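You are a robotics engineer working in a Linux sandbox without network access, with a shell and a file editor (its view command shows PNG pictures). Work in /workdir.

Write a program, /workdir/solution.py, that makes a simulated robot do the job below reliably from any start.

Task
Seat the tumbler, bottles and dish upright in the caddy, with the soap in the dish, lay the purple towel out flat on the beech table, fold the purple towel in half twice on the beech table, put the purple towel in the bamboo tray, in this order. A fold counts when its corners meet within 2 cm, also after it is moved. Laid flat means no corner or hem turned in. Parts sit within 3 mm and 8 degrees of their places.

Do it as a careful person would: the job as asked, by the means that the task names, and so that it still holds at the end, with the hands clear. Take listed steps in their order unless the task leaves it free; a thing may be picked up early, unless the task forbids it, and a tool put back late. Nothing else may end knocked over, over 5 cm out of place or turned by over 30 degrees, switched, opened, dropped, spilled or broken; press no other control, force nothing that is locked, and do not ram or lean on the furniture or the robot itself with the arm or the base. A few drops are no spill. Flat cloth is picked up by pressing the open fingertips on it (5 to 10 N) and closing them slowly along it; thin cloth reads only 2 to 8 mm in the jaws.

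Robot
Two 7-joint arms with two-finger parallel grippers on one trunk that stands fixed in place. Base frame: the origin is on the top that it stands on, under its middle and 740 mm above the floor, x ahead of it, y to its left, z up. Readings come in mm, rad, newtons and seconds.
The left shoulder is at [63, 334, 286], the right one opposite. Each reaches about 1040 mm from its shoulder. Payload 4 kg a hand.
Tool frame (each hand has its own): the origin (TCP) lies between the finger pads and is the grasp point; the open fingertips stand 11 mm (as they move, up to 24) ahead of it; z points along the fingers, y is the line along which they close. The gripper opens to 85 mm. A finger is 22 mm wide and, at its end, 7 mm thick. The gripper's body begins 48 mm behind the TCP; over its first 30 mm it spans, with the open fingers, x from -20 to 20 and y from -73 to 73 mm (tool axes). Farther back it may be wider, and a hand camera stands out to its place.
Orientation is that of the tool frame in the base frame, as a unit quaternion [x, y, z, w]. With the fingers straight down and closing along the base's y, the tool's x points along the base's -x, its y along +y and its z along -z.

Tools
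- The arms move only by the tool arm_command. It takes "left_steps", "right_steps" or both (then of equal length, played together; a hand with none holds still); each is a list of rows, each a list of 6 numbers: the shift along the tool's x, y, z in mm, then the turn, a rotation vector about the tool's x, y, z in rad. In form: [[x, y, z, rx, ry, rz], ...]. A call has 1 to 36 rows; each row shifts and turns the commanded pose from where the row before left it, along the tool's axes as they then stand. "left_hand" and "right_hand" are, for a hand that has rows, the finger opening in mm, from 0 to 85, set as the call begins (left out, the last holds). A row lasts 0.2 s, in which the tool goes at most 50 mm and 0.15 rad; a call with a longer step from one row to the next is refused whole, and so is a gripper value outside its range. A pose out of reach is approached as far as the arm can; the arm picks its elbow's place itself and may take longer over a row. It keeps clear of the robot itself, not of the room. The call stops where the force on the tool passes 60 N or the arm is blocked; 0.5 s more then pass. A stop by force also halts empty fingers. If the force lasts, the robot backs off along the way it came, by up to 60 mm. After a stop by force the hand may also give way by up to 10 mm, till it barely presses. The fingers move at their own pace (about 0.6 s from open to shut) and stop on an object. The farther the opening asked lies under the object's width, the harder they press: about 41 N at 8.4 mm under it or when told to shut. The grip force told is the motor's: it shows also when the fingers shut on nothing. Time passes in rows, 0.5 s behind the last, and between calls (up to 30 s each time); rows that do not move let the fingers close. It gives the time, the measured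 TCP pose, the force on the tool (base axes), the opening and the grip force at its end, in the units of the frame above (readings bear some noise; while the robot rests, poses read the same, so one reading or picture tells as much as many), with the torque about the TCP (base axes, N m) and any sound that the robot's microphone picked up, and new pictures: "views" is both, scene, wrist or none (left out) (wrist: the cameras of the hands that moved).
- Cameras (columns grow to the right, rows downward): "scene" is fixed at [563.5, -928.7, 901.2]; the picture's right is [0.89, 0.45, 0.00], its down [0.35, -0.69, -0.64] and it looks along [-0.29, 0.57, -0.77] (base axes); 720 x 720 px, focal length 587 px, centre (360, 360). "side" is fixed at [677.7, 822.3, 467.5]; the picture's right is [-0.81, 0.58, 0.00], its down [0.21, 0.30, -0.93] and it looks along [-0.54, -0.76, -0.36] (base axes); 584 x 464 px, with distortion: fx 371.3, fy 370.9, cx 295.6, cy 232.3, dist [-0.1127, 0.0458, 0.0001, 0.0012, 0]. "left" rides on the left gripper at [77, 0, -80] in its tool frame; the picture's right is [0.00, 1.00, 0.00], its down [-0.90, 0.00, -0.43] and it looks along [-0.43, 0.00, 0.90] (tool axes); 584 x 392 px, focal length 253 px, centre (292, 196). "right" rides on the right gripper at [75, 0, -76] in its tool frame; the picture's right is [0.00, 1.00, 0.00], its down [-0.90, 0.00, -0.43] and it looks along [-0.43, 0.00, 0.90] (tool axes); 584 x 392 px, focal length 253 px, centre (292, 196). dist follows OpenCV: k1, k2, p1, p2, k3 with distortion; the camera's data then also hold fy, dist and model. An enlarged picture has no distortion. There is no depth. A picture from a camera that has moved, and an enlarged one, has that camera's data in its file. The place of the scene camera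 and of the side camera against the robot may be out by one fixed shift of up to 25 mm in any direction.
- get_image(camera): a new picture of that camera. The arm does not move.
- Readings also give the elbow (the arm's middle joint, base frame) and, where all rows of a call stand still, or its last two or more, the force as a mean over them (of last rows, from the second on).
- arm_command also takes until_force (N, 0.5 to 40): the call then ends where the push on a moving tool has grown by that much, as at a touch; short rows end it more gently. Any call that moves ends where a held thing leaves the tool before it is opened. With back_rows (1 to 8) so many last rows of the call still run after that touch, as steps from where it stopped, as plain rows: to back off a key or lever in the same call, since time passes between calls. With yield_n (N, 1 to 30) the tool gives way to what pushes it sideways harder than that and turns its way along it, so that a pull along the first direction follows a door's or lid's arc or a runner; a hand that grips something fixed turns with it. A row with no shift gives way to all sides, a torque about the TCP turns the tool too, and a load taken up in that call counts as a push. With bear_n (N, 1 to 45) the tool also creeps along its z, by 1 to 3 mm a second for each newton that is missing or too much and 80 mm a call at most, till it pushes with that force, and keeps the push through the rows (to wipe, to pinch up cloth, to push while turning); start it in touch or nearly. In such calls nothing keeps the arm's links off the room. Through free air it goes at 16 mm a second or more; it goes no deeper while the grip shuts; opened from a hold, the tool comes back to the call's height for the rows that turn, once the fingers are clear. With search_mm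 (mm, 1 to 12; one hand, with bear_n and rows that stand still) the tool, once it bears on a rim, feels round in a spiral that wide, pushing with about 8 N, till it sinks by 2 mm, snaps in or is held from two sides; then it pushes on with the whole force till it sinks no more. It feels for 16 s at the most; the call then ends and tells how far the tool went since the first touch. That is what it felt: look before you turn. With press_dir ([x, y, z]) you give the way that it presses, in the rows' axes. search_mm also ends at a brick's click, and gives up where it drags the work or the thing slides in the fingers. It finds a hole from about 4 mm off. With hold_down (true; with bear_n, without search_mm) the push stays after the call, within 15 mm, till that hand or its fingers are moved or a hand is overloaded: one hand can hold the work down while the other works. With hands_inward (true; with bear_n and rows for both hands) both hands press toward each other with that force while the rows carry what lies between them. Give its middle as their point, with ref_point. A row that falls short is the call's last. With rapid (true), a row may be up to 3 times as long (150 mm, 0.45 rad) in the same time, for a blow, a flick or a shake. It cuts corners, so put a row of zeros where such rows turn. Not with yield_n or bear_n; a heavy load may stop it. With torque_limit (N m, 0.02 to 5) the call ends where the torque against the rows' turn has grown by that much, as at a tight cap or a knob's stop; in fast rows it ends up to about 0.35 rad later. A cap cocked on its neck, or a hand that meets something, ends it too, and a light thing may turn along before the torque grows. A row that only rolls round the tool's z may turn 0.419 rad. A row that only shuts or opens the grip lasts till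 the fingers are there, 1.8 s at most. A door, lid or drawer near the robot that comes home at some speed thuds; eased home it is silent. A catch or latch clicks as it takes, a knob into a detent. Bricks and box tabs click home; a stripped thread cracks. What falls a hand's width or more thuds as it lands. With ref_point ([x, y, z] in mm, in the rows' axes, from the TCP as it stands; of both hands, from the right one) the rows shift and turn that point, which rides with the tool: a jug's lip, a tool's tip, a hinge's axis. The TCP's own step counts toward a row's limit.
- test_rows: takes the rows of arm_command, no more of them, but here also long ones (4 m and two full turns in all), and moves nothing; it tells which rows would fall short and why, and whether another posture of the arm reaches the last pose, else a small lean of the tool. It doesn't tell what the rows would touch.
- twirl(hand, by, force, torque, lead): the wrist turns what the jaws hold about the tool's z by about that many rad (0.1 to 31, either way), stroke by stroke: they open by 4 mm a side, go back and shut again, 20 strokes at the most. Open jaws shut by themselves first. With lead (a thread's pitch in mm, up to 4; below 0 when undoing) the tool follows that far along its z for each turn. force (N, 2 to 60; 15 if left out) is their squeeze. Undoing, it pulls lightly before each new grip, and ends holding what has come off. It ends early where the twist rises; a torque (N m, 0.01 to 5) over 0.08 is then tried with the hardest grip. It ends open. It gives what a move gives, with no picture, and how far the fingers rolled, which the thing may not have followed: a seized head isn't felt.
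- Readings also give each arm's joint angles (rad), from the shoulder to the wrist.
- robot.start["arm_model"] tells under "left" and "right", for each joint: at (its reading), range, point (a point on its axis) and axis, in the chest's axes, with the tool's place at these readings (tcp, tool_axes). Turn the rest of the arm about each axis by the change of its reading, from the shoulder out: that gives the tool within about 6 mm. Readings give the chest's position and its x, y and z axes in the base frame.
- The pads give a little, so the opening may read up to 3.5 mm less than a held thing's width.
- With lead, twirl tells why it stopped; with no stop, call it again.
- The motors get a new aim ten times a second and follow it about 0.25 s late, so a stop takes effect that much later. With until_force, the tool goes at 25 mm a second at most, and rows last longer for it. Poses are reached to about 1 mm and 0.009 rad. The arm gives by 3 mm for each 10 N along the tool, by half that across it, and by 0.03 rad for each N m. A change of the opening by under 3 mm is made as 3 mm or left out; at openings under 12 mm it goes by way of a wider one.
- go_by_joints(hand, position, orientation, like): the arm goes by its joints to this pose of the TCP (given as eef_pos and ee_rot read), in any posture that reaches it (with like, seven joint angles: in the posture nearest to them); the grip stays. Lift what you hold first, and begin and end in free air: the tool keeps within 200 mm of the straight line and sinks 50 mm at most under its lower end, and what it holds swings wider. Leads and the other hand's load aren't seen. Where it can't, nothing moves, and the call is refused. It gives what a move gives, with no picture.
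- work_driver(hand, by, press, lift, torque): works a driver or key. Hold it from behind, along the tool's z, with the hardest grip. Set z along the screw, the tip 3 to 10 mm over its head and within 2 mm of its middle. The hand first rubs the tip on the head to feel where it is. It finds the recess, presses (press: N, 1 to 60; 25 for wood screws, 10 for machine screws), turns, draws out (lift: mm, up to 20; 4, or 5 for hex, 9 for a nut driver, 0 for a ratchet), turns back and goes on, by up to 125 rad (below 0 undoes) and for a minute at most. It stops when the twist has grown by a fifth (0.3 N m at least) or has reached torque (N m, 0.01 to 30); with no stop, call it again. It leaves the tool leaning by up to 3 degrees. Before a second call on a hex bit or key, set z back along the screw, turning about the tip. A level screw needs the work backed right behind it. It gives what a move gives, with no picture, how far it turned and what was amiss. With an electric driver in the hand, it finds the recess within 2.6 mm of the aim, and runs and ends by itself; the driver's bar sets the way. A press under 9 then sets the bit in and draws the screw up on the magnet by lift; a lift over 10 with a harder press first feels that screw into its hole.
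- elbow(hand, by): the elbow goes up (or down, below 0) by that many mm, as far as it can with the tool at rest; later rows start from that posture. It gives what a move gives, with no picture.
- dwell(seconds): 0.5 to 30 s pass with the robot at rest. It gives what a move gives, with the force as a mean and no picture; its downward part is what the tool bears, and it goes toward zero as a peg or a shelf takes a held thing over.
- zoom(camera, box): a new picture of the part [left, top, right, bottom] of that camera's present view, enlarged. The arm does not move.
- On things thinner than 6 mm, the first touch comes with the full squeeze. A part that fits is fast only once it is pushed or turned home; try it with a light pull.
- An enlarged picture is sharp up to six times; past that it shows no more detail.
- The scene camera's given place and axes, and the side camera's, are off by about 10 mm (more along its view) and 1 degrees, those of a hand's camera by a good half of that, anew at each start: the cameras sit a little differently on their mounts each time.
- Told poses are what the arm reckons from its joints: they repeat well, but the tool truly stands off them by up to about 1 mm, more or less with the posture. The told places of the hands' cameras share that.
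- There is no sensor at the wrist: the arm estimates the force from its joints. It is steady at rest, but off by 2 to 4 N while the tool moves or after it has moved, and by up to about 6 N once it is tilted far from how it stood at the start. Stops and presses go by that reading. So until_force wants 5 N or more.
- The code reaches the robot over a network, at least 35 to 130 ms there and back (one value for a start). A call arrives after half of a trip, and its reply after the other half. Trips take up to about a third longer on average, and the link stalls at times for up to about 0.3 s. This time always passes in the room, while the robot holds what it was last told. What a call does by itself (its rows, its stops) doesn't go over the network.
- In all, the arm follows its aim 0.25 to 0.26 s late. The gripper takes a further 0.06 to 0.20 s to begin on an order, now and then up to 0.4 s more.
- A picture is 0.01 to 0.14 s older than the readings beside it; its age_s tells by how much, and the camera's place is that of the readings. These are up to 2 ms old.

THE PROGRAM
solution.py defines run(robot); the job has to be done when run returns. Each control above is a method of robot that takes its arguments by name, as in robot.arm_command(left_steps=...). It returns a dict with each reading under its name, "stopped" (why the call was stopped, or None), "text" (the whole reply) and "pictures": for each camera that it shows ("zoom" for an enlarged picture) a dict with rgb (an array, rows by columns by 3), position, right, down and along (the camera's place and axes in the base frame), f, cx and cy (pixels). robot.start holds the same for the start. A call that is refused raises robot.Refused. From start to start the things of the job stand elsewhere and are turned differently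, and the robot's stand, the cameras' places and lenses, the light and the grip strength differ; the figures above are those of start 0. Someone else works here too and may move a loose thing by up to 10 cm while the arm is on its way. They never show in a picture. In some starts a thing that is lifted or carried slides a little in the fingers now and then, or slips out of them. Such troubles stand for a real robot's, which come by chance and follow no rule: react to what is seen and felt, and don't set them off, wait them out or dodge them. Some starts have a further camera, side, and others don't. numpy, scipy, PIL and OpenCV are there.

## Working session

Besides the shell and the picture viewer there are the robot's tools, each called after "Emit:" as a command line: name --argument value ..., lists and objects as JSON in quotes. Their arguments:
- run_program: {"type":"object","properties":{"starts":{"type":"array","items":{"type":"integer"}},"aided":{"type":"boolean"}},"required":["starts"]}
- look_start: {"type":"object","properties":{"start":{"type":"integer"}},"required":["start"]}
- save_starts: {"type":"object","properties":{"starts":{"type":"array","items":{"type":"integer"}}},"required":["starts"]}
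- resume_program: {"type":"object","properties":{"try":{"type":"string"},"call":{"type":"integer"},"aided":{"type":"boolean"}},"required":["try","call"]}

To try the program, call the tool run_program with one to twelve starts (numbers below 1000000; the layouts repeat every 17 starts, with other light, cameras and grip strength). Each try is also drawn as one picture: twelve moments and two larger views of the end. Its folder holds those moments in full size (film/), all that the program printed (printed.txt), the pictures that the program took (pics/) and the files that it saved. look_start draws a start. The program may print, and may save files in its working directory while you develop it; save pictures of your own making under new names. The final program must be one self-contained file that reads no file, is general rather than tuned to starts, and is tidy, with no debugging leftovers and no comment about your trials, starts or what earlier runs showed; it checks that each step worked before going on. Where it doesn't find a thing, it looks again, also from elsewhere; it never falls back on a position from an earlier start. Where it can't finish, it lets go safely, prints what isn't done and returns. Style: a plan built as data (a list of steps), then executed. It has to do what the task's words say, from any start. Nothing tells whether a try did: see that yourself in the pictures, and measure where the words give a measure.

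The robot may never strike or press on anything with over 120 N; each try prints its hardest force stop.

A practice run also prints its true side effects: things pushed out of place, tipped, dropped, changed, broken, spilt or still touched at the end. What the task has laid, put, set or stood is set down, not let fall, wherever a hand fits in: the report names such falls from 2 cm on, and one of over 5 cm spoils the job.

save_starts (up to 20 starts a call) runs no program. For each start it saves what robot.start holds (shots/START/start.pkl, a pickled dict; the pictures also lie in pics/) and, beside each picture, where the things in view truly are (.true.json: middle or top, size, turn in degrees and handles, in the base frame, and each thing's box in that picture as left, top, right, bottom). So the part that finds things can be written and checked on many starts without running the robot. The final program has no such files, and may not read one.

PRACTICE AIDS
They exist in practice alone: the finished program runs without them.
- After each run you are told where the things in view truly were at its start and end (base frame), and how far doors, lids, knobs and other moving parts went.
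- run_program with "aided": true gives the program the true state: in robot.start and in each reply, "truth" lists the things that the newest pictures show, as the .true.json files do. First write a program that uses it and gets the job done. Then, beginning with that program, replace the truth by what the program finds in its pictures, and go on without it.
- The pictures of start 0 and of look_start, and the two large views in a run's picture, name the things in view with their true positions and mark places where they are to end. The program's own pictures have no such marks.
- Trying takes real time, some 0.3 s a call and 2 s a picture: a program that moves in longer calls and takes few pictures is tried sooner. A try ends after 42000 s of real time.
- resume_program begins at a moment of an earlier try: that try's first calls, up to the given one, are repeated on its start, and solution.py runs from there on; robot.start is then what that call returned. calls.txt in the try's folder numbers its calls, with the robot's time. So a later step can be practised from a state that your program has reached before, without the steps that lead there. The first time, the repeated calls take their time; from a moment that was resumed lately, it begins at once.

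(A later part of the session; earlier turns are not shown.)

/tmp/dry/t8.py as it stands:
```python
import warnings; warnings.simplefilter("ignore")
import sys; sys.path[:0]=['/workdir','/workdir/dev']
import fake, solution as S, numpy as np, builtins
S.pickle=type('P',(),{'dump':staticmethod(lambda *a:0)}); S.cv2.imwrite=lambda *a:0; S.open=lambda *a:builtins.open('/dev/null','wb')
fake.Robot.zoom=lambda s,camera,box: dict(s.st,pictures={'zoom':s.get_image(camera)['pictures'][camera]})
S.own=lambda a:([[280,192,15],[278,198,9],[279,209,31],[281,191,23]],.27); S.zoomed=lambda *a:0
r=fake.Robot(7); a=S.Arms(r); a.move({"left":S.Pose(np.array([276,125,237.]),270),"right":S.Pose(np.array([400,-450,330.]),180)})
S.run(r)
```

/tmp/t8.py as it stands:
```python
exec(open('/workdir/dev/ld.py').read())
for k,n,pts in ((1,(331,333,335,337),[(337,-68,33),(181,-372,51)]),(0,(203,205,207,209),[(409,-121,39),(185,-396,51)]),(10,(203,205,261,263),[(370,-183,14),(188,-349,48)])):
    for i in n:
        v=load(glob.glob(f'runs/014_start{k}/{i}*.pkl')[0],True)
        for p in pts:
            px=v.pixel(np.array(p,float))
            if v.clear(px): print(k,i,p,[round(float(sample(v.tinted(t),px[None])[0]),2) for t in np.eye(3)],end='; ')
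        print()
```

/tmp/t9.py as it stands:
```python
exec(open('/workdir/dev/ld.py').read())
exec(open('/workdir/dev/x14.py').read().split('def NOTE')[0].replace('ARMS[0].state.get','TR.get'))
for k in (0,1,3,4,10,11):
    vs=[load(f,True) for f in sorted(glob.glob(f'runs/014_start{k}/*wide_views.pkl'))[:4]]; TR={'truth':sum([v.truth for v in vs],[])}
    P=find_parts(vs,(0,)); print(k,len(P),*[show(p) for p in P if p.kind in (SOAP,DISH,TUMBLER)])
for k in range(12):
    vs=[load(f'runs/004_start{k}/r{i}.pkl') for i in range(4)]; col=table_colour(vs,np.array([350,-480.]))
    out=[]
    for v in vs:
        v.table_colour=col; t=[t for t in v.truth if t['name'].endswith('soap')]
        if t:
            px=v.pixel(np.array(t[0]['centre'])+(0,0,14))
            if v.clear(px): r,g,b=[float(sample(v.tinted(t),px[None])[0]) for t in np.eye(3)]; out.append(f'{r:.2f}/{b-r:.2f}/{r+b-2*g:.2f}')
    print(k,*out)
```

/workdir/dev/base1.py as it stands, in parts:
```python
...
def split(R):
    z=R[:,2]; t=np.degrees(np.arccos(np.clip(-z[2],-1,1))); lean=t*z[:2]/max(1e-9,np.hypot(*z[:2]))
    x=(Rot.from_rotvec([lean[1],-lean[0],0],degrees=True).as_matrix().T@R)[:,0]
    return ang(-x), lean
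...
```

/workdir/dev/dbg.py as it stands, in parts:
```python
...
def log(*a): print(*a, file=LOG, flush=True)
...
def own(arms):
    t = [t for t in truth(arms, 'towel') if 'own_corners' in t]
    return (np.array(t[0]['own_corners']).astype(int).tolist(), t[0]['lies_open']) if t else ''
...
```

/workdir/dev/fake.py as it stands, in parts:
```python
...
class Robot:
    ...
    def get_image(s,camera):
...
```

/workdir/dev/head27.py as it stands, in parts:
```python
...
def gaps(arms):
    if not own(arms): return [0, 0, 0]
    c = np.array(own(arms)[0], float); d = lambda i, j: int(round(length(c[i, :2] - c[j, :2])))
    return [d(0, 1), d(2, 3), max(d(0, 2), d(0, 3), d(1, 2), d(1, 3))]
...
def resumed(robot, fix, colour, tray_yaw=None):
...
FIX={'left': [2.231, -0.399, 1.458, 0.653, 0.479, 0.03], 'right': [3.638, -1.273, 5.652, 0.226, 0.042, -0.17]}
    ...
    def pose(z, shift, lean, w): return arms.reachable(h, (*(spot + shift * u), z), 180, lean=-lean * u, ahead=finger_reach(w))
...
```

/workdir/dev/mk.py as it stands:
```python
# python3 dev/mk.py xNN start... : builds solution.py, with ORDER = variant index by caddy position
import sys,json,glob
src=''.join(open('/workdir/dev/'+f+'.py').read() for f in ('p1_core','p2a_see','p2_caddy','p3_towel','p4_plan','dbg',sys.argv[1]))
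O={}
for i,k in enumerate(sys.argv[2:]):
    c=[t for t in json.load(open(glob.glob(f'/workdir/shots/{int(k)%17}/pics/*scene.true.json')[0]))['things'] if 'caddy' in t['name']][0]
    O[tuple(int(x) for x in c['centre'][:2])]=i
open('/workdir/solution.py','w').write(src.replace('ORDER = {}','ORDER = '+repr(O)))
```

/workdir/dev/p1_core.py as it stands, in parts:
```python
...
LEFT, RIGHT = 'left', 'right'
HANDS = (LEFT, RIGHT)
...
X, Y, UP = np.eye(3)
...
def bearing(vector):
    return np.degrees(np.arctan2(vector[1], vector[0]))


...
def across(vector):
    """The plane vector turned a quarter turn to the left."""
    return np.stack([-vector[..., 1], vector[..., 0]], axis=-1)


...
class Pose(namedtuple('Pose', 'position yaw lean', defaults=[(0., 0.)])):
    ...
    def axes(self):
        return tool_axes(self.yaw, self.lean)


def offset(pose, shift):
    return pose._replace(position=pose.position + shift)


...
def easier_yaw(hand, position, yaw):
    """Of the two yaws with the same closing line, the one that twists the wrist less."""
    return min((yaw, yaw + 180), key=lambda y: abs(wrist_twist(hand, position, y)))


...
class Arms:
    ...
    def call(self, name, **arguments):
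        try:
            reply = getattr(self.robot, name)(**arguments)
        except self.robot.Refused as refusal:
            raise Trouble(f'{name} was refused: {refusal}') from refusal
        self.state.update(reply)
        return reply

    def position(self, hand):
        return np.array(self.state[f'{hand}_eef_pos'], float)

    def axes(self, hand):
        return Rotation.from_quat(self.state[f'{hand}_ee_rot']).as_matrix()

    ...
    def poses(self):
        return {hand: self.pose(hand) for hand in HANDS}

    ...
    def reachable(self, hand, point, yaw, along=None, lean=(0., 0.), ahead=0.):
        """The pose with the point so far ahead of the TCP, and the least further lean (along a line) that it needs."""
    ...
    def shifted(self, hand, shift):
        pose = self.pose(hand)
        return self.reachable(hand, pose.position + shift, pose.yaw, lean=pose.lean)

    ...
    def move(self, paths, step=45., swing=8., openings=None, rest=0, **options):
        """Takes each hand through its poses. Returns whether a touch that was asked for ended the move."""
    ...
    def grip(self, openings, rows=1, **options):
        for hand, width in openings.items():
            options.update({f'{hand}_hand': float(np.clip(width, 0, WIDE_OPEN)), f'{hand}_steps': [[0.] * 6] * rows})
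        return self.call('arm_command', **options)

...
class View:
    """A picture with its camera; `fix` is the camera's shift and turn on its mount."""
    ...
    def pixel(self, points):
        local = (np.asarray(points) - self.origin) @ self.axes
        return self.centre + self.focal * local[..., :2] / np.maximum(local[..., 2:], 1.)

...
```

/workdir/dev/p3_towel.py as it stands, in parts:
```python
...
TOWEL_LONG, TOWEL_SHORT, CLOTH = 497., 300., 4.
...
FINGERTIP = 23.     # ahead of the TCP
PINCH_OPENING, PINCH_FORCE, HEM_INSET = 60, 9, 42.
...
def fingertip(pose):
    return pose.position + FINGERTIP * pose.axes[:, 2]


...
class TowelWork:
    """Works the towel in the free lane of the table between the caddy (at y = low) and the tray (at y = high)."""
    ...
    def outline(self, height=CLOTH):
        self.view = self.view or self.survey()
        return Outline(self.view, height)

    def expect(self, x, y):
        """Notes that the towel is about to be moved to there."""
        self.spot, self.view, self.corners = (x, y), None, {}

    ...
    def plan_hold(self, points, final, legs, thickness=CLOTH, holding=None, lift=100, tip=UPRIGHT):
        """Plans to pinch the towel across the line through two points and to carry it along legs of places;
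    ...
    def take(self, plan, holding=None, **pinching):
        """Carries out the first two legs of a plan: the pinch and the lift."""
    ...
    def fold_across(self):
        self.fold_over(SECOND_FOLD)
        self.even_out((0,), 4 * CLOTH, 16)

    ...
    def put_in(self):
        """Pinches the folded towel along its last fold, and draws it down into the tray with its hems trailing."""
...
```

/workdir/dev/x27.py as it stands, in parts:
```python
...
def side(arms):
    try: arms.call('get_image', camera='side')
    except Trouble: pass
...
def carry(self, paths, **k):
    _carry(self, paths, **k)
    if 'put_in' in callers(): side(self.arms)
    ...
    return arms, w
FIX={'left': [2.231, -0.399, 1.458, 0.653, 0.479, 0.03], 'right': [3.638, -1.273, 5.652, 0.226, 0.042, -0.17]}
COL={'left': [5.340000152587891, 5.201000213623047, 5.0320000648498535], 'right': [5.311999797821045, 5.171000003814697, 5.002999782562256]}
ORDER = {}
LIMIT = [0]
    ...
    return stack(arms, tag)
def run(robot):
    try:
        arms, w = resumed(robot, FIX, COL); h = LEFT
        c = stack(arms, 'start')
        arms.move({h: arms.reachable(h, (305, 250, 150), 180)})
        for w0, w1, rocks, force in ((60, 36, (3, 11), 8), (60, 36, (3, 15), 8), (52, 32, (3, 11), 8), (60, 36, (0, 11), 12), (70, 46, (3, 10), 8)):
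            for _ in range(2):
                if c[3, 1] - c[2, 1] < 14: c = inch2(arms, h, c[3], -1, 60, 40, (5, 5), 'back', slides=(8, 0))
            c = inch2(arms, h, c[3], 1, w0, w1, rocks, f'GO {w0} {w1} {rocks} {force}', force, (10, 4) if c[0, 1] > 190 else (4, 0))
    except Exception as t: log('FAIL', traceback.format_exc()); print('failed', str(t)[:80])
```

```bash
cd /workdir; python3 - <<'E'
h=open('dev/head27.py').read()
h=h[:h.index('FIX=')]
h+='''FIX={'left': [5.534, 3.193, -4.852, 0.644, -0.502, -0.064], 'right': [5.4, -4.245, -13.533, 0.461, -0.553, -0.647]}
COL={'left': [5.393, 5.269, 5.106], 'right': [5.469, 5.414, 5.309]}
ORDER = {}
LIMIT = [0]
F = lambda v: '(%.0f,%.0f)' % tuple(v[:2])
def stack(arms, tag):
    c = np.array(own(arms)[0], float)[[1, 0, 3, 2]]
    print(tag, 'L1', F(c[0]), '21', F(c[1] - c[0]), '34', F(c[2] - c[3]), '41', F(c[3] - c[0]), 'max', max(gaps(arms)))
    return c
def two(arms, tag):
    c = np.array(own(arms)[0], float)[[1, 0, 3, 2]]
    print(tag, 'L1', F(c[0]), 'L4', F(c[3]), 'r', F(c[1] - c[0]), 'l', F(c[2] - c[3]), 'z', c[1:3, 2].astype(int).tolist())
    return c
def zoomed(arms, at):
    p = arms.robot.get_image(camera='scene')['pictures']['scene']
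    v = View(p, np.eye(3), np.zeros(6)); q = v.pixel(np.array(at, float))
    arms.call('zoom', camera='scene', box=[int(x) for x in np.r_[q - 110, q + 110]])
def stroke(arms, h, spot, way, w0, w1, rock, pressed, force=8, floor=8):
    way = np.array(way, float); yaw = easier_yaw(h, spot, bearing(way) + 90); s = (w0 - w1) / 2
    def rocked(p, a): return arms.reachable(h, p, yaw, across(way), a * way, FINGERTIP)
    arms.move({h: [rocked((*spot, floor + z), -rock) for z in (70, 16, -1)]}, openings={h: w0})
    arms.move({h: rocked(fingertip(arms.pose(h)), -rock)}, rest=2, bear_n=force)
    arms.move({h: offset(arms.pose(h), np.r_[s * way, 0])}, rest=2, openings={h: w1}, bear_n=force); two(arms, '  closed')
    if pressed:
        arms.move({h: rocked(fingertip(arms.pose(h)), rock)}, rest=2, bear_n=force)
        arms.move({h: offset(arms.pose(h), np.r_[s * way, 0])}, rest=2, openings={h: w0}, bear_n=force); two(arms, '  opened')
    with suppress(Slip): arms.move({h: arms.shifted(h, (0, 0, 50))}, step=15, rest=2)
'''
open('dev/head28.py','w').write(h)
open('dev/x28.py','w').write(h+'''
def run(robot):
    try:
        arms, w = resumed(robot, FIX, COL); h = RIGHT
        c = two(arms, 'start')
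        gains = {}
        for n in range(5):
            kind = [(50, 30, 0, False), (50, 30, 5, True), (60, 36, 5, False)][n] if n < 3 else max(gains, key=gains.get)
            if (c[2] - c[3])[1] < -16: break
            stroke(arms, h, c[1, :2] + (22, 16 + kind[0] / 2), (0, -1), *kind)
            d = two(arms, str(kind)); gains[kind] = (c[2] - c[3])[1] - (d[2] - d[3])[1]; c = d
            zoomed(arms, (380, -60, 0))
        w.even_out = lambda *a: None
        w.expect(410, -60)
        w.fold_across(); stack(arms, 'F2'); print('overhang', round(w.overhang, 1))
        w.put_in(); stack(arms, 'T')
    except Exception as t: log('FAIL', traceback.format_exc()); print('failed', str(t)[:80])
''')
E
python3 dev/mk.py x28; cd /tmp/dry; python3 t8.py 2>&1 | tail; tail -3 log.txt | cut -c1-200
```

```text
start L1 (278,198) L4 (279,209) r (2,-6) l (2,-18) z [15, 23]
failed the hands cannot take this hold
    raise Trouble('the hands cannot take this hold')
solution.Trouble: the hands cannot take this hold
```

```bash
cd /tmp/dry; sed 's/\[\[280,192,15\],\[278,198,9\],\[279,209,31\],\[281,191,23\]\]/[[286,-207,15],[288,-204,3],[284,90,3],[281,86,12]]/; s/\[276,125,237.\]),270/[400,253,330.]),180/; s/\[400,-450,330.\]),180/[285,30,221.]),270/' t8.py > t9.py; python3 t9.py 2>&1 | tail -20 | cut -c1-150
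```

```text
start L1 (288,-204) L4 (284,90) r (-2,-3) l (-3,-4) z [15, 12]
  closed L1 (288,-204) L4 (284,90) r (-2,-3) l (-3,-4) z [15, 12]
(50, 30, 0, False) L1 (288,-204) L4 (284,90) r (-2,-3) l (-3,-4) z [15, 12]
  closed L1 (288,-204) L4 (284,90) r (-2,-3) l (-3,-4) z [15, 12]
  opened L1 (288,-204) L4 (284,90) r (-2,-3) l (-3,-4) z [15, 12]
(50, 30, 5, True) L1 (288,-204) L4 (284,90) r (-2,-3) l (-3,-4) z [15, 12]
  closed L1 (288,-204) L4 (284,90) r (-2,-3) l (-3,-4) z [15, 12]
(60, 36, 5, False) L1 (288,-204) L4 (284,90) r (-2,-3) l (-3,-4) z [15, 12]
  closed L1 (288,-204) L4 (284,90) r (-2,-3) l (-3,-4) z [15, 12]
(50, 30, 0, False) L1 (288,-204) L4 (284,90) r (-2,-3) l (-3,-4) z [15, 12]
  closed L1 (288,-204) L4 (284,90) r (-2,-3) l (-3,-4) z [15, 12]
(50, 30, 0, False) L1 (288,-204) L4 (284,90) r (-2,-3) l (-3,-4) z [15, 12]
failed the hands cannot take this hold
```

Emit:
resume_program --try "028_start16" --call 121 --aided true

```text
start 16: the program ran to its end; ended at 366 s after 77 calls; force stops 0; side effects: none; picture: runs/033_start16/film.png
truly, at the start (base frame, mm): bamboo caddy middle [352.0, -383.0, 22.0], turned -81.0 degrees; teal tumbler middle [257.0, -577.0, 50.0], turned 104.0 degrees; travel bottle middle [311.0, -494.0, 47.0], turned 107.0 degrees; travel bottle middle [231.0, -516.0, 47.0], turned -50.0 degrees; travel bottle middle [375.0, -534.0, 47.0], turned 160.0 degrees; china soap dish middle [507.0, -496.0, 15.0], turned 126.0 degrees; pink guest soap middle [385.0, -471.0, 20.0], turned 107.0 degrees; purple towel middle [302.0, -131.0, 22.0], its own corners [[408.0, -120.0, 3.0], [247.0, -200.0, 3.0], [180.0, -142.0, 14.0], [431.0, -62.0, 5.0]], 25% lying open; beech table top [180.0, -105.0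, 0.0], turned 90.0 degrees; towel tray top [371.0, 255.0, 6.0], turned 92.0 degrees; grey parts board middle [355.0, -460.0, 3.0], turned 107.0 degrees; bamboo tray middle [371.0, 255.0, 18.0], turned 92.0 degrees
truly, at the end (base frame, mm): bamboo caddy middle [352.0, -383.0, 22.0], turned -81.0 degrees; teal tumbler middle [257.0, -577.0, 50.0], turned 104.0 degrees; travel bottle middle [311.0, -494.0, 47.0], turned 107.0 degrees; travel bottle middle [231.0, -516.0, 47.0], turned -50.0 degrees; travel bottle middle [375.0, -534.0, 47.0], turned 160.0 degrees; china soap dish middle [507.0, -496.0, 15.0], turned 126.0 degrees; pink guest soap middle [385.0, -471.0, 20.0], turned 107.0 degrees; purple towel middle [369.0, 252.0, 24.0], its own corners [[254.0, 200.0, 15.0], [251.0, 201.0, 10.0], [246.0, 214.0, 28.0], [245.0, 197.0, 22.0]], 21% lying open; beech table top [180.0, -105.0, 0.0], turned 90.0 degrees; towel tray top [371.0, 255.0, 6.0], turned 92.0 degrees; bamboo tray middle [371.0, 255.0, 18.0], turned 92.0 degrees
start L1 (288,-204) L4 (284,90) r (-2,-3) l (-3,-4) z [15, 12]
  closed L1 (289,-202) L4 (273,70) r (-1,-3) l (-2,-6) z [4, 13]
(50, 30, 0, False) L1 (288,-219) L4 (273,70) r (1,-3) l (-2,-5) z [9, 13]
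  closed L1 (288,-213) L4 (269,65) r (1,-3) l (-2,-7) z [4, 13]
  opened L1 (286,-221) L4 (268,63) r (2,-8) l (-2,-7) z [8, 13]
(50, 30, 5, True) L1 (288,-223) L4 (268,63) r (2,-9) l (-2,-7) z [9, 13]
  closed L1 (288,-216) L4 (257,44) r (2,-8) l (-2,-8) z [2, 13]
(60, 36, 5, False) L1 (294,-242) L4 (257,44) r (3,-8) l (-2,-8) z [9, 13]
  closed L1 (293,-235) L4 (253,35) r (3,-8) l (-2,-10) z [3, 13]
  opened L1 (291,-247) L4 (251,30) r (4,-15) l (-2,-10) z [7, 13]
(50, 30, 5, True) L1 (293,-251) L4 (251,30) r (4,-13) l (-2,-10) z [10, 13]
  closed L1 (292,-246) L4 (244,18) r (3,-10) l (-1,-10) z [2, 13]
  opened L1 (291,-262) L4 (244,18) r (6,-13) l (-1,-10) z [7, 13]
(50, 30, 5, True) L1 (293,-265) L4 (244,18) r (6,-12) l (-1,-10) z [9, 13]
F2 L1 (298,-248) 21 (4,-4) 34 (1,-22) 41 (-7,14) max 22
overhang 10.8
T L1 (251,201) 21 (3,-1) 34 (-1,-17) 41 (-5,13) max 17
```

```bash
cd /workdir; ls runs/033_start16/*.png | sed 's/.*\///' | tr '\n' ' '; grep -n -E "put_in|take|overhang|far" runs/033_start16/log.txt | cut -c1-200 | tail -32
```

```text
005_zoomed.png 012_zoomed.png 017_zoomed.png 024_zoomed.png 031_zoomed.png 033_outline_survey.png 040_fold_across_fold_over.png 041_fold_across_fold_over.png 045_LOOK_side.png 048_LOOK_side.png 051_outline_survey.png 054_put_in_find_tray.png 056_put_in_find_tray.png 062_take_side.png 064_put_in_side.png film.png 34:034_take_park_both t300 L[400, 253, 330]w0.0F1 R[398, -427, 330]w85.3F0 ([[299,-277,9],[293,-265,3],[244,18,3],[243,8,13]],0.51)  
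36:036_take_pinch t307 L[265, -3, 31]w79.9F2 R[462, 36, 30]w80.5F1 ([[299,-277,9],[293,-265,3],[244,18,3],[243,8,13]],0.51)  
37:037_take_pinch t308 L[266, -4, 25]w79.9F2 R[462, 35, 21]w80.5F2 ([[299,-277,9],[293,-265,3],[244,18,3],[243,8,13]],0.51)  
38:038_take_pinch t310 L[268, -8, 33]w8.1F12 R[465, 36, 29]w8.1F10 ([[303,-255,10],[298,-249,3],[258,-10,10],[250,-11,21]],0.45)  
39:039_fold_over_take t313 L[276, -87, 114]w7.6F2 R[468, -45, 114]w8.1F1 ([[302,-252,10],[298,-248,3],[265,-87,91],[257,-89,101]],0.31)  
43:   # far [ 538.2 -196.5] [ 303.3 -258.4] shifts [ 6.3 -5.3  0. ] [  5.4 -11.9   0. ]
54:   # overhang [-2.4 -5.3] [-10.6   2.3]
55:052_put_in_park_both t334 L[399, 254, 330]w0.0F2 R[401, -426, 331]w84.8F1 ([[302,-252,10],[298,-248,3],[291,-234,24],[292,-256,15]],0.27)  
56:053_put_in_find_tray t337 L[371, 325, 341]w84.8F2 ([[302,-252,10],[298,-248,3],[291,-234,24],[292,-256,15]],0.27)  
57:054_put_in_find_tray PIC left
58:055_put_in_find_tray t338 L[372, 214, 339]w84.8F1 ([[302,-252,10],[298,-248,3],[291,-234,24],[292,-256,15]],0.27)  
59:056_put_in_find_tray PIC left
61:057_take_park_both t344 L[400, 254, 330]w84.8F2 R[400, -428, 329]w84.8F1 ([[302,-252,10],[298,-248,3],[291,-234,24],[292,-256,15]],0.27)  
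62:058_take_pinch t348 L[478, -111, 40]w79.9F1 R[307, -149, 42]w79.9F1 ([[302,-252,10],[298,-248,3],[291,-234,24],[292,-256,15]],0.27)  
63:059_take_pinch t349 L[477, -111, 30]w79.9F1 R[308, -149, 34]w79.9F1 ([[302,-252,10],[298,-248,3],[292,-234,25],[292,-256,16]],0.27)  
64:060_take_pinch t351 L[489, -162, 35]w17.6F21 R[321, -197, 34]w23.2F29 ([[308,-268,15],[303,-266,4],[302,-241,38],[298,-270,22]],0.19)  
65:061_put_in_take t356 L[457, 199, 117]w15.9F2 R[288, 190, 119]w16.7F1 ([[258,152,43],[253,156,38],[253,149,72],[248,147,46]],0.14)  
66:062_take_side PIC side
67:063_put_in t358 L[457, 265, 48]w15.7F4 R[288, 260, 51]w16.7F8 ([[257,201,17],[253,203,10],[250,216,28],[247,199,24]],0.17)  
68:064_put_in_side PIC side
69:065_put_in t360 L[458, 265, 44]w15.7F9 R[288, 260, 50]w16.7F13 ([[257,202,17],[253,203,10],[250,218,29],[247,200,25]],0.17)  
70:066_put_in t361 L[458, 275, 40]w40.5F9 R[287, 271, 41]w40.5F9 ([[255,203,15],[252,204,9],[249,219,27],[246,201,24]],0.19)  
71:067_put_in t362 L[458, 284, 35]w61.3F13 R[287, 281, 35]w61.6F14 ([[255,202,15],[252,203,9],[249,218,25],[246,201,23]],0.2)  
72:068_put_in t364 L[458, 294, 28]w81.5F11 R[287, 290, 29]w82.1F13 ([[255,201,15],[252,203,9],[249,217,25],[246,200,23]],0.21)  
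73:069_put_in_rise t366 L[457, 352, 255]w80.5F0 R[287, 227, 250]w80.7F1 ([[254,200,15],[251,201,10],[246,214,28],[245,197,22]],0.21)  
```

```bash
cd /workdir; python3 - <<'E'
import cv2,numpy as np
ims=[]
for f in ('062_take_side','064_put_in_side','045_LOOK_side','048_LOOK_side'):
    im=cv2.imread(f'runs/033_start16/{f}.png'); b,g,r=[np.log(im[...,i].astype(float)+8) for i in range(3)]
    m=(r+b-2*g>0.3)&(b>r-0.05); m=cv2.morphologyEx(m.astype(np.uint8),cv2.MORPH_OPEN,np.ones((3,3)))
    ys,xs=np.nonzero(m); cx,cy=int(xs.mean()),int(ys.mean())
    c=im[max(cy-75,0):cy+65,max(cx-100,0):cx+100]; ims.append(cv2.resize(c,(600,420),interpolation=cv2.INTER_CUBIC))
cv2.imwrite('/tmp/v.png',np.vstack([np.hstack(ims[:2]),np.hstack(ims[2:])]))
E
```

```text
(no output)
```

View /tmp/v.png

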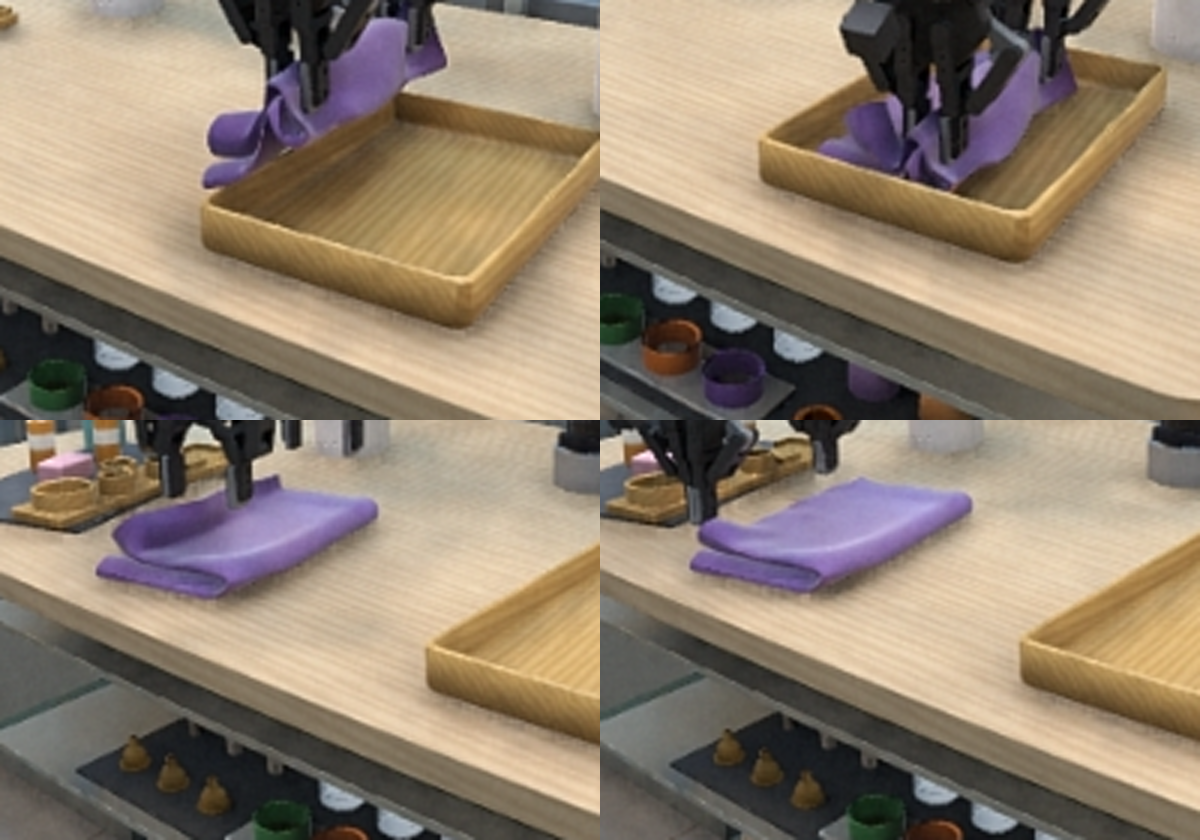

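```bash
cd /workdir; python3 - <<'E'
h=open('dev/head28.py').read()
h=h.replace(h[h.index('FIX='):h.index('ORDER = {}')],"""FIX={'left': [2.231, -0.399, 1.458, 0.653, 0.479, 0.03], 'right': [3.638, -1.273, 5.652, 0.226, 0.042, -0.17]}
COL={'left': [5.34, 5.201, 5.032], 'right': [5.312, 5.171, 5.003]}
""")
h=h[:h.index('def stroke(')]
h=h.replace("'max', max(gaps(arms)))","'z4', int(c[3, 2]), 'max', max(gaps(arms)), own(arms)[1])")
open('dev/head29.py','w').write(h)
open('dev/x29.py','w').write(h+'''
def put_in(w, tag, land, stages, bear, rock=0, inset=55, slide=48, opening=80):
    arms = w.arms
    w.expect(*(np.array(own(arms)[0], float).mean(0)[:2] + (120, 70)))
    inside = w.spot[1] > w.high
    middle, along, sizes = w.outline(4 * CLOTH + 6 * inside).rectangle()
    centre, axis, aside = w.tray.position[:2], w.tray.axes[:2, 0], w.tray.axes[:2, 1]
    spot = middle + (sizes[1] / 2 - inset - slide) * across(along)
    legs = [[(*(centre + y * aside), z) for y, z in leg] for leg in ([(-62 + 30 * inside, 105)], [(-56 + 30 * inside, 78), (-36 + 30 * inside, 56), (-8 + 20 * inside, 36), (land, 23)])]
    plans = (w.plan_hold(spot + np.outer((-apart, apart), along), bearing(sign * axis), legs, 4 * CLOTH + 2 + 6 * inside) for apart, sign in product((85, 95, 105), (1, -1)))
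    plan = next(filter(None, plans), [])
    w.take(plan, opening=opening, force=PINCH_FORCE + 3, slide=np.r_[-slide * across(along), 0])
    w.carry(plan[2], step=10); stack(arms, '  laid')
    if rock:
        def rocked(h):
            p = arms.pose(h); return arms.reachable(h, fingertip(p), p.yaw, axis, p.lean + rock * aside, FINGERTIP)
        arms.move({h: rocked(h) for h in HANDS})
    for n, (opening, shift, drop) in enumerate(stages):
        with suppress(Slip):
            arms.move({h: offset(arms.pose(h), (*(shift * aside), -drop)) for h in HANDS}, step=6, rest=2, openings={h: opening for h in HANDS}, **({'bear_n': bear} if bear else {}))
        if n == 1: stack(arms, '  half')
    with suppress(Slip): arms.move({h: arms.shifted(h, 70 * UP) for h in HANDS})
    side(arms); return stack(arms, tag)
def run(robot):
    try:
        arms, w = resumed(robot, FIX, COL)
        c = stack(arms, 'start')
        back = ((0, 0, 0), (40, -11, 2), (60, -10, 4), (80, -9, 7))
        put_in(w, 'reversed', 45, back, 13)
        put_in(w, 'reversed, rock', 45, back, 9, rock=-6)
        put_in(w, 'reversed light', 45, ((0, 0, 0), (40, -11, 0), (60, -10, 2), (80, -9, 4), (80, -20, 0)), 0)
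    except Exception as t: log('FAIL', traceback.format_exc()); print('failed', str(t)[:80])
''')
E
python3 dev/mk.py x29; cd /tmp/dry; cat > t10.py <<'E'
exec(open('t8.py').read().replace('S.run(r)',''))
class O:
    def rectangle(s): return np.array(M[0],float),np.array([1.,0]),np.array([250,152.])
M=[(400,-130)]; C=[[[280,-205,15],[278,-198,9],[279,-189,31],[281,-208,23]]]
S.own=lambda a:(C[0],.27); S.TowelWork.outline=lambda s,h=0:O(); S.side=lambda a:0
S.TowelWork.holds=lambda s,h:True
def pinch(s,paths,**k): s.arms.move(paths); s.arms.grip({h:10 for h in paths})
S.TowelWork.pinch=pinch
p=S.put_in
def q(*a,**k):
    p(*a,**k); M[0]=(400,262); C[0]=[[280,192,15],[278,198,9],[279,209,31],[281,191,23]]
S.put_in=q
S.run(r)
E
python3 t10.py 2>&1 | tail -20 | cut -c1-150; grep -A8 FAIL log.txt | cut -c1-160
```

```text
start L1 (278,-198) 21 (2,-7) 34 (2,-19) 41 (1,9) z4 31 max 19 0.27
  laid L1 (278,-198) 21 (2,-7) 34 (2,-19) 41 (1,9) z4 31 max 19 0.27
  half L1 (278,-198) 21 (2,-7) 34 (2,-19) 41 (1,9) z4 31 max 19 0.27
reversed L1 (278,-198) 21 (2,-7) 34 (2,-19) 41 (1,9) z4 31 max 19 0.27
  laid L1 (278,198) 21 (2,-6) 34 (2,-18) 41 (1,11) z4 31 max 18 0.27
  half L1 (278,198) 21 (2,-6) 34 (2,-18) 41 (1,11) z4 31 max 18 0.27
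reversed, rock L1 (278,198) 21 (2,-6) 34 (2,-18) 41 (1,11) z4 31 max 18 0.27
  laid L1 (278,198) 21 (2,-6) 34 (2,-18) 41 (1,11) z4 31 max 18 0.27
  half L1 (278,198) 21 (2,-6) 34 (2,-18) 41 (1,11) z4 31 max 18 0.27
reversed light L1 (278,198) 21 (2,-6) 34 (2,-18) 41 (1,11) z4 31 max 18 0.27
```

Emit:
resume_program --try "023_start24" --call 121 --aided true

```text
start 24: the program ran to its end; ended at 350 s after 40 calls; force stops 0; side effects: none; picture: runs/034_start24/film.png
truly, at the start (base frame, mm): bamboo caddy middle [370.0, -411.0, 22.0], turned 90.0 degrees; teal tumbler middle [185.0, -505.0, 47.0], turned 109.0 degrees; travel bottle middle [266.0, -497.0, 47.0], turned -24.0 degrees; travel bottle middle [285.0, -561.0, 47.0], turned -46.0 degrees; travel bottle middle [456.0, -633.0, 15.0], turned -1.0 degrees; china soap dish middle [509.0, -516.0, 15.0], turned 104.0 degrees; pink guest soap middle [386.0, -509.0, 20.0], turned 103.0 degrees; purple towel middle [302.0, -131.0, 22.0], its own corners [[408.0, -120.0, 3.0], [247.0, -200.0, 3.0], [180.0, -143.0, 14.0], [431.0, -62.0, 5.0]], 25% lying open; beech table top [180.0, -105.0, 0.0], turned 90.0 degrees; towel tray top [400.0, 258.0, 6.0], turned 89.0 degrees; boot dryer key middle [-136.0, -840.0, 190.0], slid to -0.0 (shut 0.0, open 4.0); bamboo tray middle [400.0, 258.0, 18.0], turned 89.0 degrees; grey parts board middle [370.0, -475.0, 3.0], turned 90.0 degrees
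truly, at the end (base frame, mm): bamboo caddy middle [370.0, -411.0, 22.0], turned 90.0 degrees; teal tumbler middle [185.0, -505.0, 47.0], turned 109.0 degrees; travel bottle middle [266.0, -497.0, 47.0], turned -24.0 degrees; travel bottle middle [285.0, -561.0, 47.0], turned -46.0 degrees; travel bottle middle [456.0, -633.0, 15.0], turned -1.0 degrees; china soap dish middle [509.0, -516.0, 15.0], turned 104.0 degrees; pink guest soap middle [386.0, -509.0, 20.0], turned 103.0 degrees; purple towel middle [392.0, 249.0, 20.0], its own corners [[280.0, 186.0, 21.0], [294.0, 219.0, 9.0], [277.0, 206.0, 38.0], [283.0, 185.0, 29.0]], 25% lying open; beech table top [180.0, -105.0, 0.0], turned 90.0 degrees; towel tray top [400.0, 258.0, 6.0], turned 89.0 degrees; bamboo tray middle [400.0, 258.0, 18.0], turned 89.0 degrees
truly, parts that move: boot dryer key slides from 0 (shut) to 4 (open) mm: -0 at the start, -0 to -0 on the way, -0 at the end
start L1 (294,-187) 21 (-2,-7) 34 (0,-19) 41 (-1,12) z4 26 max 19 0.27
  laid L1 (279,249) 21 (1,-2) 34 (0,-19) 41 (-1,14) z4 34 max 19 0.17
  half L1 (278,233) 21 (1,-2) 34 (2,-20) 41 (-2,16) z4 30 max 20 0.2
reversed L1 (277,203) 21 (0,-2) 34 (5,-20) 41 (-6,14) z4 30 max 21 0.25
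  laid L1 (296,279) 21 (-16,-30) 34 (1,-19) 41 (-17,-10) z4 32 max 34 0.2
  half L1 (295,257) 21 (-16,-29) 34 (1,-19) 41 (-16,-9) z4 32 max 33 0.21
reversed, rock L1 (294,219) 21 (-14,-33) 34 (6,-21) 41 (-17,-13) z4 38 max 36 0.25
failed the left hand fell short of [313. 279.  46.]
```

```bash
cd /workdir; cat > /tmp/f5.py <<'E'
import sys,re,numpy as np
get=lambda l: np.array(eval(re.search(r'\(\[\[.*\]\]',l).group(0)[1:]),float)
def hands(l):
    return {m[0]:np.array(eval(m[1]),float) for m in re.findall(r'([LR])(\[.*?\])w([\d.]+)F(\d+)',l)}
f=lambda v:'('+','.join('%3.0f'%x for x in v[:2])+')'
for run in sys.argv[1:]:
    L=open(run+'/log.txt').read().split('\n')
    for k,l in enumerate(L):
        if l.startswith('RECT True') and '[[' in l:
            c=get(l); m=c.mean(0); o=np.argsort(np.arctan2(c[:,1]-m[1],c[:,0]-m[0]))
            e=[j for j in range(k+1,len(L)) if L[j].startswith(('FOLD1','RECT'))]
            if not e or not L[e[0]].startswith('FOLD1') or '[[' not in L[e[0]]: continue
            S=L[k:e[0]]; P=[x for x in S if 'take_pinch' in x]; T=[x for x in S if 'fold_over_take' in x]; D=[x for x in S if '_fold_over t' in x]; far=[x for x in S if '# far' in x]
            if len(P)<3 or not D or not far: continue
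            far=[np.array(x.split(),float) for x in re.findall(r'\[(.*?)\]',far[0])]
            F=get(L[e[0]])[o]; t=get(T[0])[o]; d=get(D[0])[o]; s=run[5:].replace('start','').ljust(7)
            for n,(h,i,j) in enumerate((('R',1,0),('L',2,3))):
                s+=f" |{h} pin{f(get(P[1])[o][i]-hands(P[1])[h])} trk{f(far[n]-t[j,:2])} mv{f(F[j]-t[j])} laid{f(d[i]-hands(D[0])[h])} end{f(F[i]-hands(D[0])[h])} res{f(F[i]-F[j])}"
            print(s, 'span %.0f>%.0f'%tuple(np.linalg.norm((hands(x)['L']-hands(x)['R'])[:2]) for x in (P[1],D[0])))
E
python3 /tmp/f5.py runs/02[2378]_start*
```

```text
022_17  |R pin( 22,-19) trk( -6,  3) mv( -4,  2) laid(  2,-17) end(-69,-13) res( -5, -6) |L pin( 21, 14) trk( -6,  2) mv(  0,  0) laid(  1,  8) end(-57,  8) res( -9,-12) span 261>267
022_19  |R pin( 20,-15) trk( -4,  2) mv(  2, -7) laid(  1,-11) end(-54,-20) res(  5,-10) |L pin( 18, 15) trk(  1, -3) mv(-38,-15) laid(  0,  1) end(-111, -8) res(-20,-21) span 265>266
022_20  |R pin( 19,-14) trk( -6,  0) mv(  0,  0) laid(  3,-14) end(-53,-12) res(  5, -5) |L pin( 21, 15) trk( -4, -0) mv(  0,  0) laid(  1, 10) end(-56, 14) res( -6, -9) span 264>266
022_22  |R pin( 17,-14) trk( -2,  4) mv(-33, 16) laid(  1, 11) end(-105, 10) res(-10, 10) |L pin( 17, 15) trk( -8,  2) mv(  2,  8) laid(  1,  9) end(-47, 17) res( -2, -6) span 267>267
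023_23  |R pin( 17,-14) trk( -5,  0) mv( -3,  2) laid(  0, -4) end(-41,-13) res( 18,-13) |L pin( 21, 16) trk( -2,  2) mv( -1, -1) laid(  2, 15) end(-67,  4) res(-11,-19) span 266>269
023_24  |R pin( 21,-19) trk( -4,  2) mv( -1,  1) laid(  1,-20) end(-60,-17) res( -1,-12) |L pin( 19, 12) trk( -3,  2) mv(  0,  0) laid(  2,  9) end(-57,  4) res( -3,-17) span 262>269
023_24  |R pin( 17,-19) trk( -7,  2) mv(  0,  0) laid(  1,-13) end(-51,-10) res(  3, -6) |L pin( 20, 18) trk( -3,  0) mv( -2,  0) laid(  1,  5) end(-54, 16) res(  3,-11) span 258>266
023_25  |R pin( 21,-13) trk( -3,  2) mv( -2,  1) laid(  2, -9) end(-58,-12) res(  1, -9) |L pin( 21, 16) trk( -4, -1) mv(  0,  0) laid(  3,  5) end(-60, 12) res( -7,-12) span 264>269
023_26  |R pin( 18,-14) trk( -6,  0) mv( -2,  1) laid(  1,-13) end(-60, -5) res( -4, -6) |L pin( 21, 18) trk( -1, -0) mv( -4, -2) laid(  2, 13) end(-65, 16) res( -6, -8) span 262>269
023_26  |R pin( 20,-18) trk( -3,  3) mv( -1,  0) laid(  2,-14) end(-54,-20) res(  7,-13) |L pin( 21, 15) trk( -4,  0) mv( -1,  0) laid(  2,  6) end(-58,  2) res( -2,-22) span 263>267
023_27  |R pin( 20,-13) trk( -7,  0) mv( -2,  1) laid(  3,-15) end(-58,-12) res( -3,-10) |L pin( 19, 17) trk( -3,  0) mv(  0,  0) laid(  2,  5) end(-57,  4) res( -3,-19) span 265>270
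023_28  |R pin( 20,-15) trk( -5,  0) mv(  0,  0) laid(  2,-12) end(-55,-17) res(  2,-10) |L pin( 23, 17) trk( -2,  0) mv( -1,  0) laid(  2,  9) end(-62,  5) res( -3,-17) span 262>267
027_18  |R pin( 20,-19) trk( -6, -0) mv( -5,  3) laid(  3,-18) end(-69,-12) res( -8,-15) |L pin( 21, 16) trk( -5, -0) mv(  0,  0) laid(  2,  9) end(-64,  6) res(-10,-20) span 263>270
027_41  |R pin( 17,-17) trk( -0,  6) mv(  0,  0) laid(  2,-15) end(-50,-17) res( 10,-10) |L pin( 18, 15) trk( -6,  1) mv(  0,  0) laid(  0, 10) end(-37,  6) res( 16,-12) span 263>271
027_42  |R pin( 20,-16) trk( -4,  2) mv( -1,  1) laid(  3,-12) end(-62,-10) res( -5,-10) |L pin( 20, 16) trk( -6, -1) mv(  0,  0) laid(  1, 14) end(-58, 10) res( -7,-17) span 266>269
027_43  |R pin( 19,-16) trk( -4,  1) mv( -1,  1) laid(  3,-18) end(-63,-11) res( -4,-11) |L pin( 22, 17) trk( -2,  1) mv(  0,  0) laid(  3,  6) end(-62, 11) res( -6,-15) span 260>270
028_12  |R pin( 23,-15) trk( -4, -0) mv(  0,  0) laid(  2,-10) end(-64, -9) res(  1, -3) |L pin( 19, 16) trk( -4, -0) mv( -1,  0) laid(  2,  8) end(-57, 13) res( -1, -9) span 264>268
028_13  |R pin( 22,-14) trk( -7,  2) mv( -4,  4) laid(  2,-14) end(-74, -5) res( -8, -2) |L pin( 23, 18) trk(  0,  0) mv(  0,  0) laid(  3, 11) end(-63, 17) res( -3, -4) span 264>269
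028_14  |R pin( 23,-16) trk( -7, -0) mv( -1,  1) laid(  2,-14) end(-60,-15) res(  3,-11) |L pin( 21, 18) trk( -1, -0) mv( -4, -3) laid(  1,  9) end(-67,  3) res( -4,-16) span 261>269
028_15  |R pin( 20,-16) trk( -6,  1) mv(  0,  1) laid(  1,-15) end(-57,-14) res(  6, -8) |L pin( 24, 14) trk( -6,  1) mv(  0,  0) laid(  2,  7) end(-59,  5) res( -5,-14) span 265>271
028_16  |R pin( 21,-17) trk( -6,  1) mv( -1,  1) laid(  1,-16) end(-64,-14) res( -2, -3) |L pin( 26, 14) trk( -5,  1) mv(  0, -1) laid(  2, 14) end(-61, 10) res( -3, -4) span 264>269
028_5   |R pin( 26,-16) trk( -8,  2) mv(  0,  0) laid(  7,-15) end(-66,-14) res( -5, -5) |L pin( 24, 17) trk( -5,  2) mv( -2, -2) laid(  2, 13) end(-67, 12) res(-10, -5) span 263>267
```

```bash
cd /workdir; python3 - <<'E'
h=open('dev/head29.py').read()
open('dev/x30.py','w').write(h+'''
def put_in(w, tag, land=7, inset=55, slide=48, opening=80):
    arms = w.arms
    w.expect(*(np.array(own(arms)[0], float).mean(0)[:2] + (120, 70)))
    middle, along, sizes = w.outline(4 * CLOTH).rectangle()
    centre, axis, aside = w.tray.position[:2], w.tray.axes[:2, 0], w.tray.axes[:2, 1]
    spot = middle + (sizes[1] / 2 - inset - slide) * across(along)
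    legs = [[(*(centre + y * aside), z) for y, z in leg] for leg in ([(-62, 105)], [(-56, 78), (-36, 56), (-8, 36), (land, 23)])]
    plans = (w.plan_hold(spot + np.outer((-apart, apart), along), bearing(sign * axis), legs, 4 * CLOTH + 2) for apart, sign in product((85, 95, 105), (1, -1)))
    plan = next(filter(None, plans), [])
    w.take(plan, opening=opening, force=PINCH_FORCE + 3, slide=np.r_[-slide * across(along), 0])
    w.carry(plan[2], step=10); stack(arms, '  laid'); base = arms.poses()
    print('lean', [p.lean.round().tolist() for p in base.values()])
    def rocked(h, a, rise=0):
        p = base[h]; return arms.reachable(h, fingertip(p) + rise * UP, p.yaw, axis, p.lean + a * aside, FINGERTIP)
    for a, rise in ((0, 14), (-25, 14), (0, 14), (25, 16), (45, 18), (45, 8)):
        arms.move({h: rocked(h, a, rise) for h in HANDS}, step=10, swing=5); stack(arms, f'  lean {a} {rise}')
    side(arms)
    arms.grip({h: 0 for h in HANDS}, rows=3, bear_n=10); stack(arms, '  pressed')
    def upright(h):
        p = arms.pose(h); return arms.reachable(h, fingertip(p) - 6 * UP, p.yaw, axis, base[h].lean, FINGERTIP)
    arms.move({h: upright(h) for h in HANDS}, swing=5, bear_n=10, openings={h: 24 for h in HANDS}); stack(arms, '  upright')
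    for n, (opening, shift, drop) in enumerate(((40, 8, 2), (60, 10, 4), (80, 9, 7))):
        with suppress(Slip):
            arms.move({h: offset(arms.pose(h), (*(shift * aside), -drop)) for h in HANDS}, step=6, rest=2, openings={h: opening for h in HANDS}, bear_n=13)
    with suppress(Slip): arms.move({h: arms.shifted(h, 70 * UP) for h in HANDS})
    side(arms); return stack(arms, tag)
def run(robot):
    try:
        arms, w = resumed(robot, FIX, COL)
        c = stack(arms, 'start')
        put_in(w, 'end')
    except Exception as t: log('FAIL', traceback.format_exc()); print('failed', str(t)[:80])
''')
E
python3 dev/mk.py x30; cd /tmp/dry; python3 t10.py 2>&1 | tail -20 | cut -c1-60; grep -A12 FAIL log.txt | cut -c1-160
```

```text
start L1 (278,-198) 21 (2,-7) 34 (2,-19) 41 (1,9) z4 31 max 
  laid L1 (278,-198) 21 (2,-7) 34 (2,-19) 41 (1,9) z4 31 max
lean [[0.0, 0.0], [-0.0, 0.0]]
  lean 0 14 L1 (278,-198) 21 (2,-7) 34 (2,-19) 41 (1,9) z4 3
failed the right hand cannot reach [317. 267.  37.]
FAIL Traceback (most recent call last):
  File "/workdir/solution.py", line 2255, in run
    put_in(w, 'end')
    ~~~~~~^^^^^^^^^^
  File "/tmp/dry/t10.py", line 11, in q
    p(*a,**k); M[0]=(400,262); C[0]=[[280,192,15],[278,198,9],[279,209,31],[281,191,23]]
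    ~^^^^^^^^
  File "/workdir/solution.py", line 2240, in put_in
    arms.move({h: rocked(h, a, rise) for h in HANDS}, step=10, swing=5); stack(arms, f'  lean {a} {rise}')
                  ~~~~~~^^^^^^^^^^^^
  File "/workdir/solution.py", line 2238, in rocked
    p = base[h]; return arms.reachable(h, fingertip(p) + rise * UP, p.yaw, axis, p.lean + a * aside, FINGERTIP)
                        ~~~~~~~~~~~~~~^^^^^^^^^^^^^^^^^^^^^^^^^^^^^^^^^^^^^^^^^^^^^^^^^^^^^^^^^^^^^^^^^^^^^^^^^
```

```bash
cd /workdir; sed -i 's/((0, 14), (-25, 14), (0, 14), (25, 16), (45, 18), (45, 8))/((0, 10), (25, 14), (45, 16), (45, 8))/' dev/x30.py; python3 dev/mk.py x30; cd /tmp/dry; python3 t10.py 2>&1 | tail -20 | cut -c1-40; grep -A12 FAIL log.txt | cut -c1-160
```

```text
start L1 (278,-198) 21 (2,-7) 34 (2,-19)
  laid L1 (278,-198) 21 (2,-7) 34 (2,-19
lean [[0.0, 0.0], [-0.0, 0.0]]
  lean 0 10 L1 (278,-198) 21 (2,-7) 34 (
  lean 25 14 L1 (278,-198) 21 (2,-7) 34 
  lean 45 16 L1 (278,-198) 21 (2,-7) 34 
  lean 45 8 L1 (278,-198) 21 (2,-7) 34 (
  pressed L1 (278,-198) 21 (2,-7) 34 (2,
  upright L1 (278,-198) 21 (2,-7) 34 (2,
end L1 (278,-198) 21 (2,-7) 34 (2,-19) 4
```

Emit:
resume_program --try "023_start24" --call 121 --aided true

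```text
start 24: the program ran to its end; ended at 312 s after 25 calls; force stops 0; side effects: none; picture: runs/035_start24/film.png
truly, at the start (base frame, mm): bamboo caddy middle [370.0, -411.0, 22.0], turned 90.0 degrees; teal tumbler middle [185.0, -505.0, 47.0], turned 109.0 degrees; travel bottle middle [266.0, -497.0, 47.0], turned -24.0 degrees; travel bottle middle [285.0, -561.0, 47.0], turned -46.0 degrees; travel bottle middle [456.0, -633.0, 15.0], turned -1.0 degrees; china soap dish middle [509.0, -516.0, 15.0], turned 104.0 degrees; pink guest soap middle [386.0, -509.0, 20.0], turned 103.0 degrees; purple towel middle [302.0, -131.0, 22.0], its own corners [[408.0, -120.0, 3.0], [247.0, -200.0, 3.0], [180.0, -143.0, 14.0], [431.0, -62.0, 5.0]], 25% lying open; beech table top [180.0, -105.0, 0.0], turned 90.0 degrees; towel tray top [400.0, 258.0, 6.0], turned 89.0 degrees; boot dryer key middle [-136.0, -840.0, 190.0], slid to -0.0 (shut 0.0, open 4.0); bamboo tray middle [400.0, 258.0, 18.0], turned 89.0 degrees; grey parts board middle [370.0, -475.0, 3.0], turned 90.0 degrees
truly, at the end (base frame, mm): bamboo caddy middle [370.0, -411.0, 22.0], turned 90.0 degrees; teal tumbler middle [185.0, -505.0, 47.0], turned 109.0 degrees; travel bottle middle [266.0, -497.0, 47.0], turned -24.0 degrees; travel bottle middle [285.0, -561.0, 47.0], turned -46.0 degrees; travel bottle middle [456.0, -633.0, 15.0], turned -1.0 degrees; china soap dish middle [509.0, -516.0, 15.0], turned 104.0 degrees; pink guest soap middle [386.0, -509.0, 20.0], turned 103.0 degrees; purple towel middle [397.0, 268.0, 21.0], its own corners [[273.0, 220.0, 15.0], [273.0, 228.0, 9.0], [271.0, 231.0, 29.0], [273.0, 216.0, 23.0]], 23% lying open; beech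 table top [180.0, -105.0, 0.0], turned 90.0 degrees; towel tray top [400.0, 258.0, 6.0], turned 89.0 degrees; bamboo tray middle [400.0, 258.0, 18.0], turned 89.0 degrees
truly, parts that move: boot dryer key slides from 0 (shut) to 4 (open) mm: -0 at the start, -0 to -0 on the way, -0 at the end
start L1 (294,-187) 21 (-2,-7) 34 (0,-19) 41 (-1,12) z4 26 max 19 0.27
  laid L1 (276,209) 21 (2,-4) 34 (1,-21) 41 (-2,17) z4 28 max 21 0.18
lean [[-0.0, -0.0], [-0.0, -0.0]]
  lean 0 10 L1 (276,211) 21 (1,-4) 34 (2,-19) 41 (-3,15) z4 28 max 19 0.17
  lean 25 14 L1 (277,226) 21 (0,-5) 34 (2,-16) 41 (-4,9) z4 27 max 16 0.17
  lean 45 16 L1 (276,234) 21 (1,-5) 34 (2,-11) 41 (-3,4) z4 26 max 11 0.15
  lean 45 8 L1 (276,234) 21 (1,-5) 34 (2,-11) 41 (-3,5) z4 28 max 11 0.16
  pressed L1 (276,234) 21 (1,-5) 34 (0,-13) 41 (-1,6) z4 29 max 13 0.16
  upright L1 (275,230) 21 (1,-7) 34 (-1,-14) 41 (1,4) z4 36 max 14 0.18
end L1 (273,228) 21 (0,-8) 34 (2,-15) 41 (-2,3) z4 29 max 15 0.23
```

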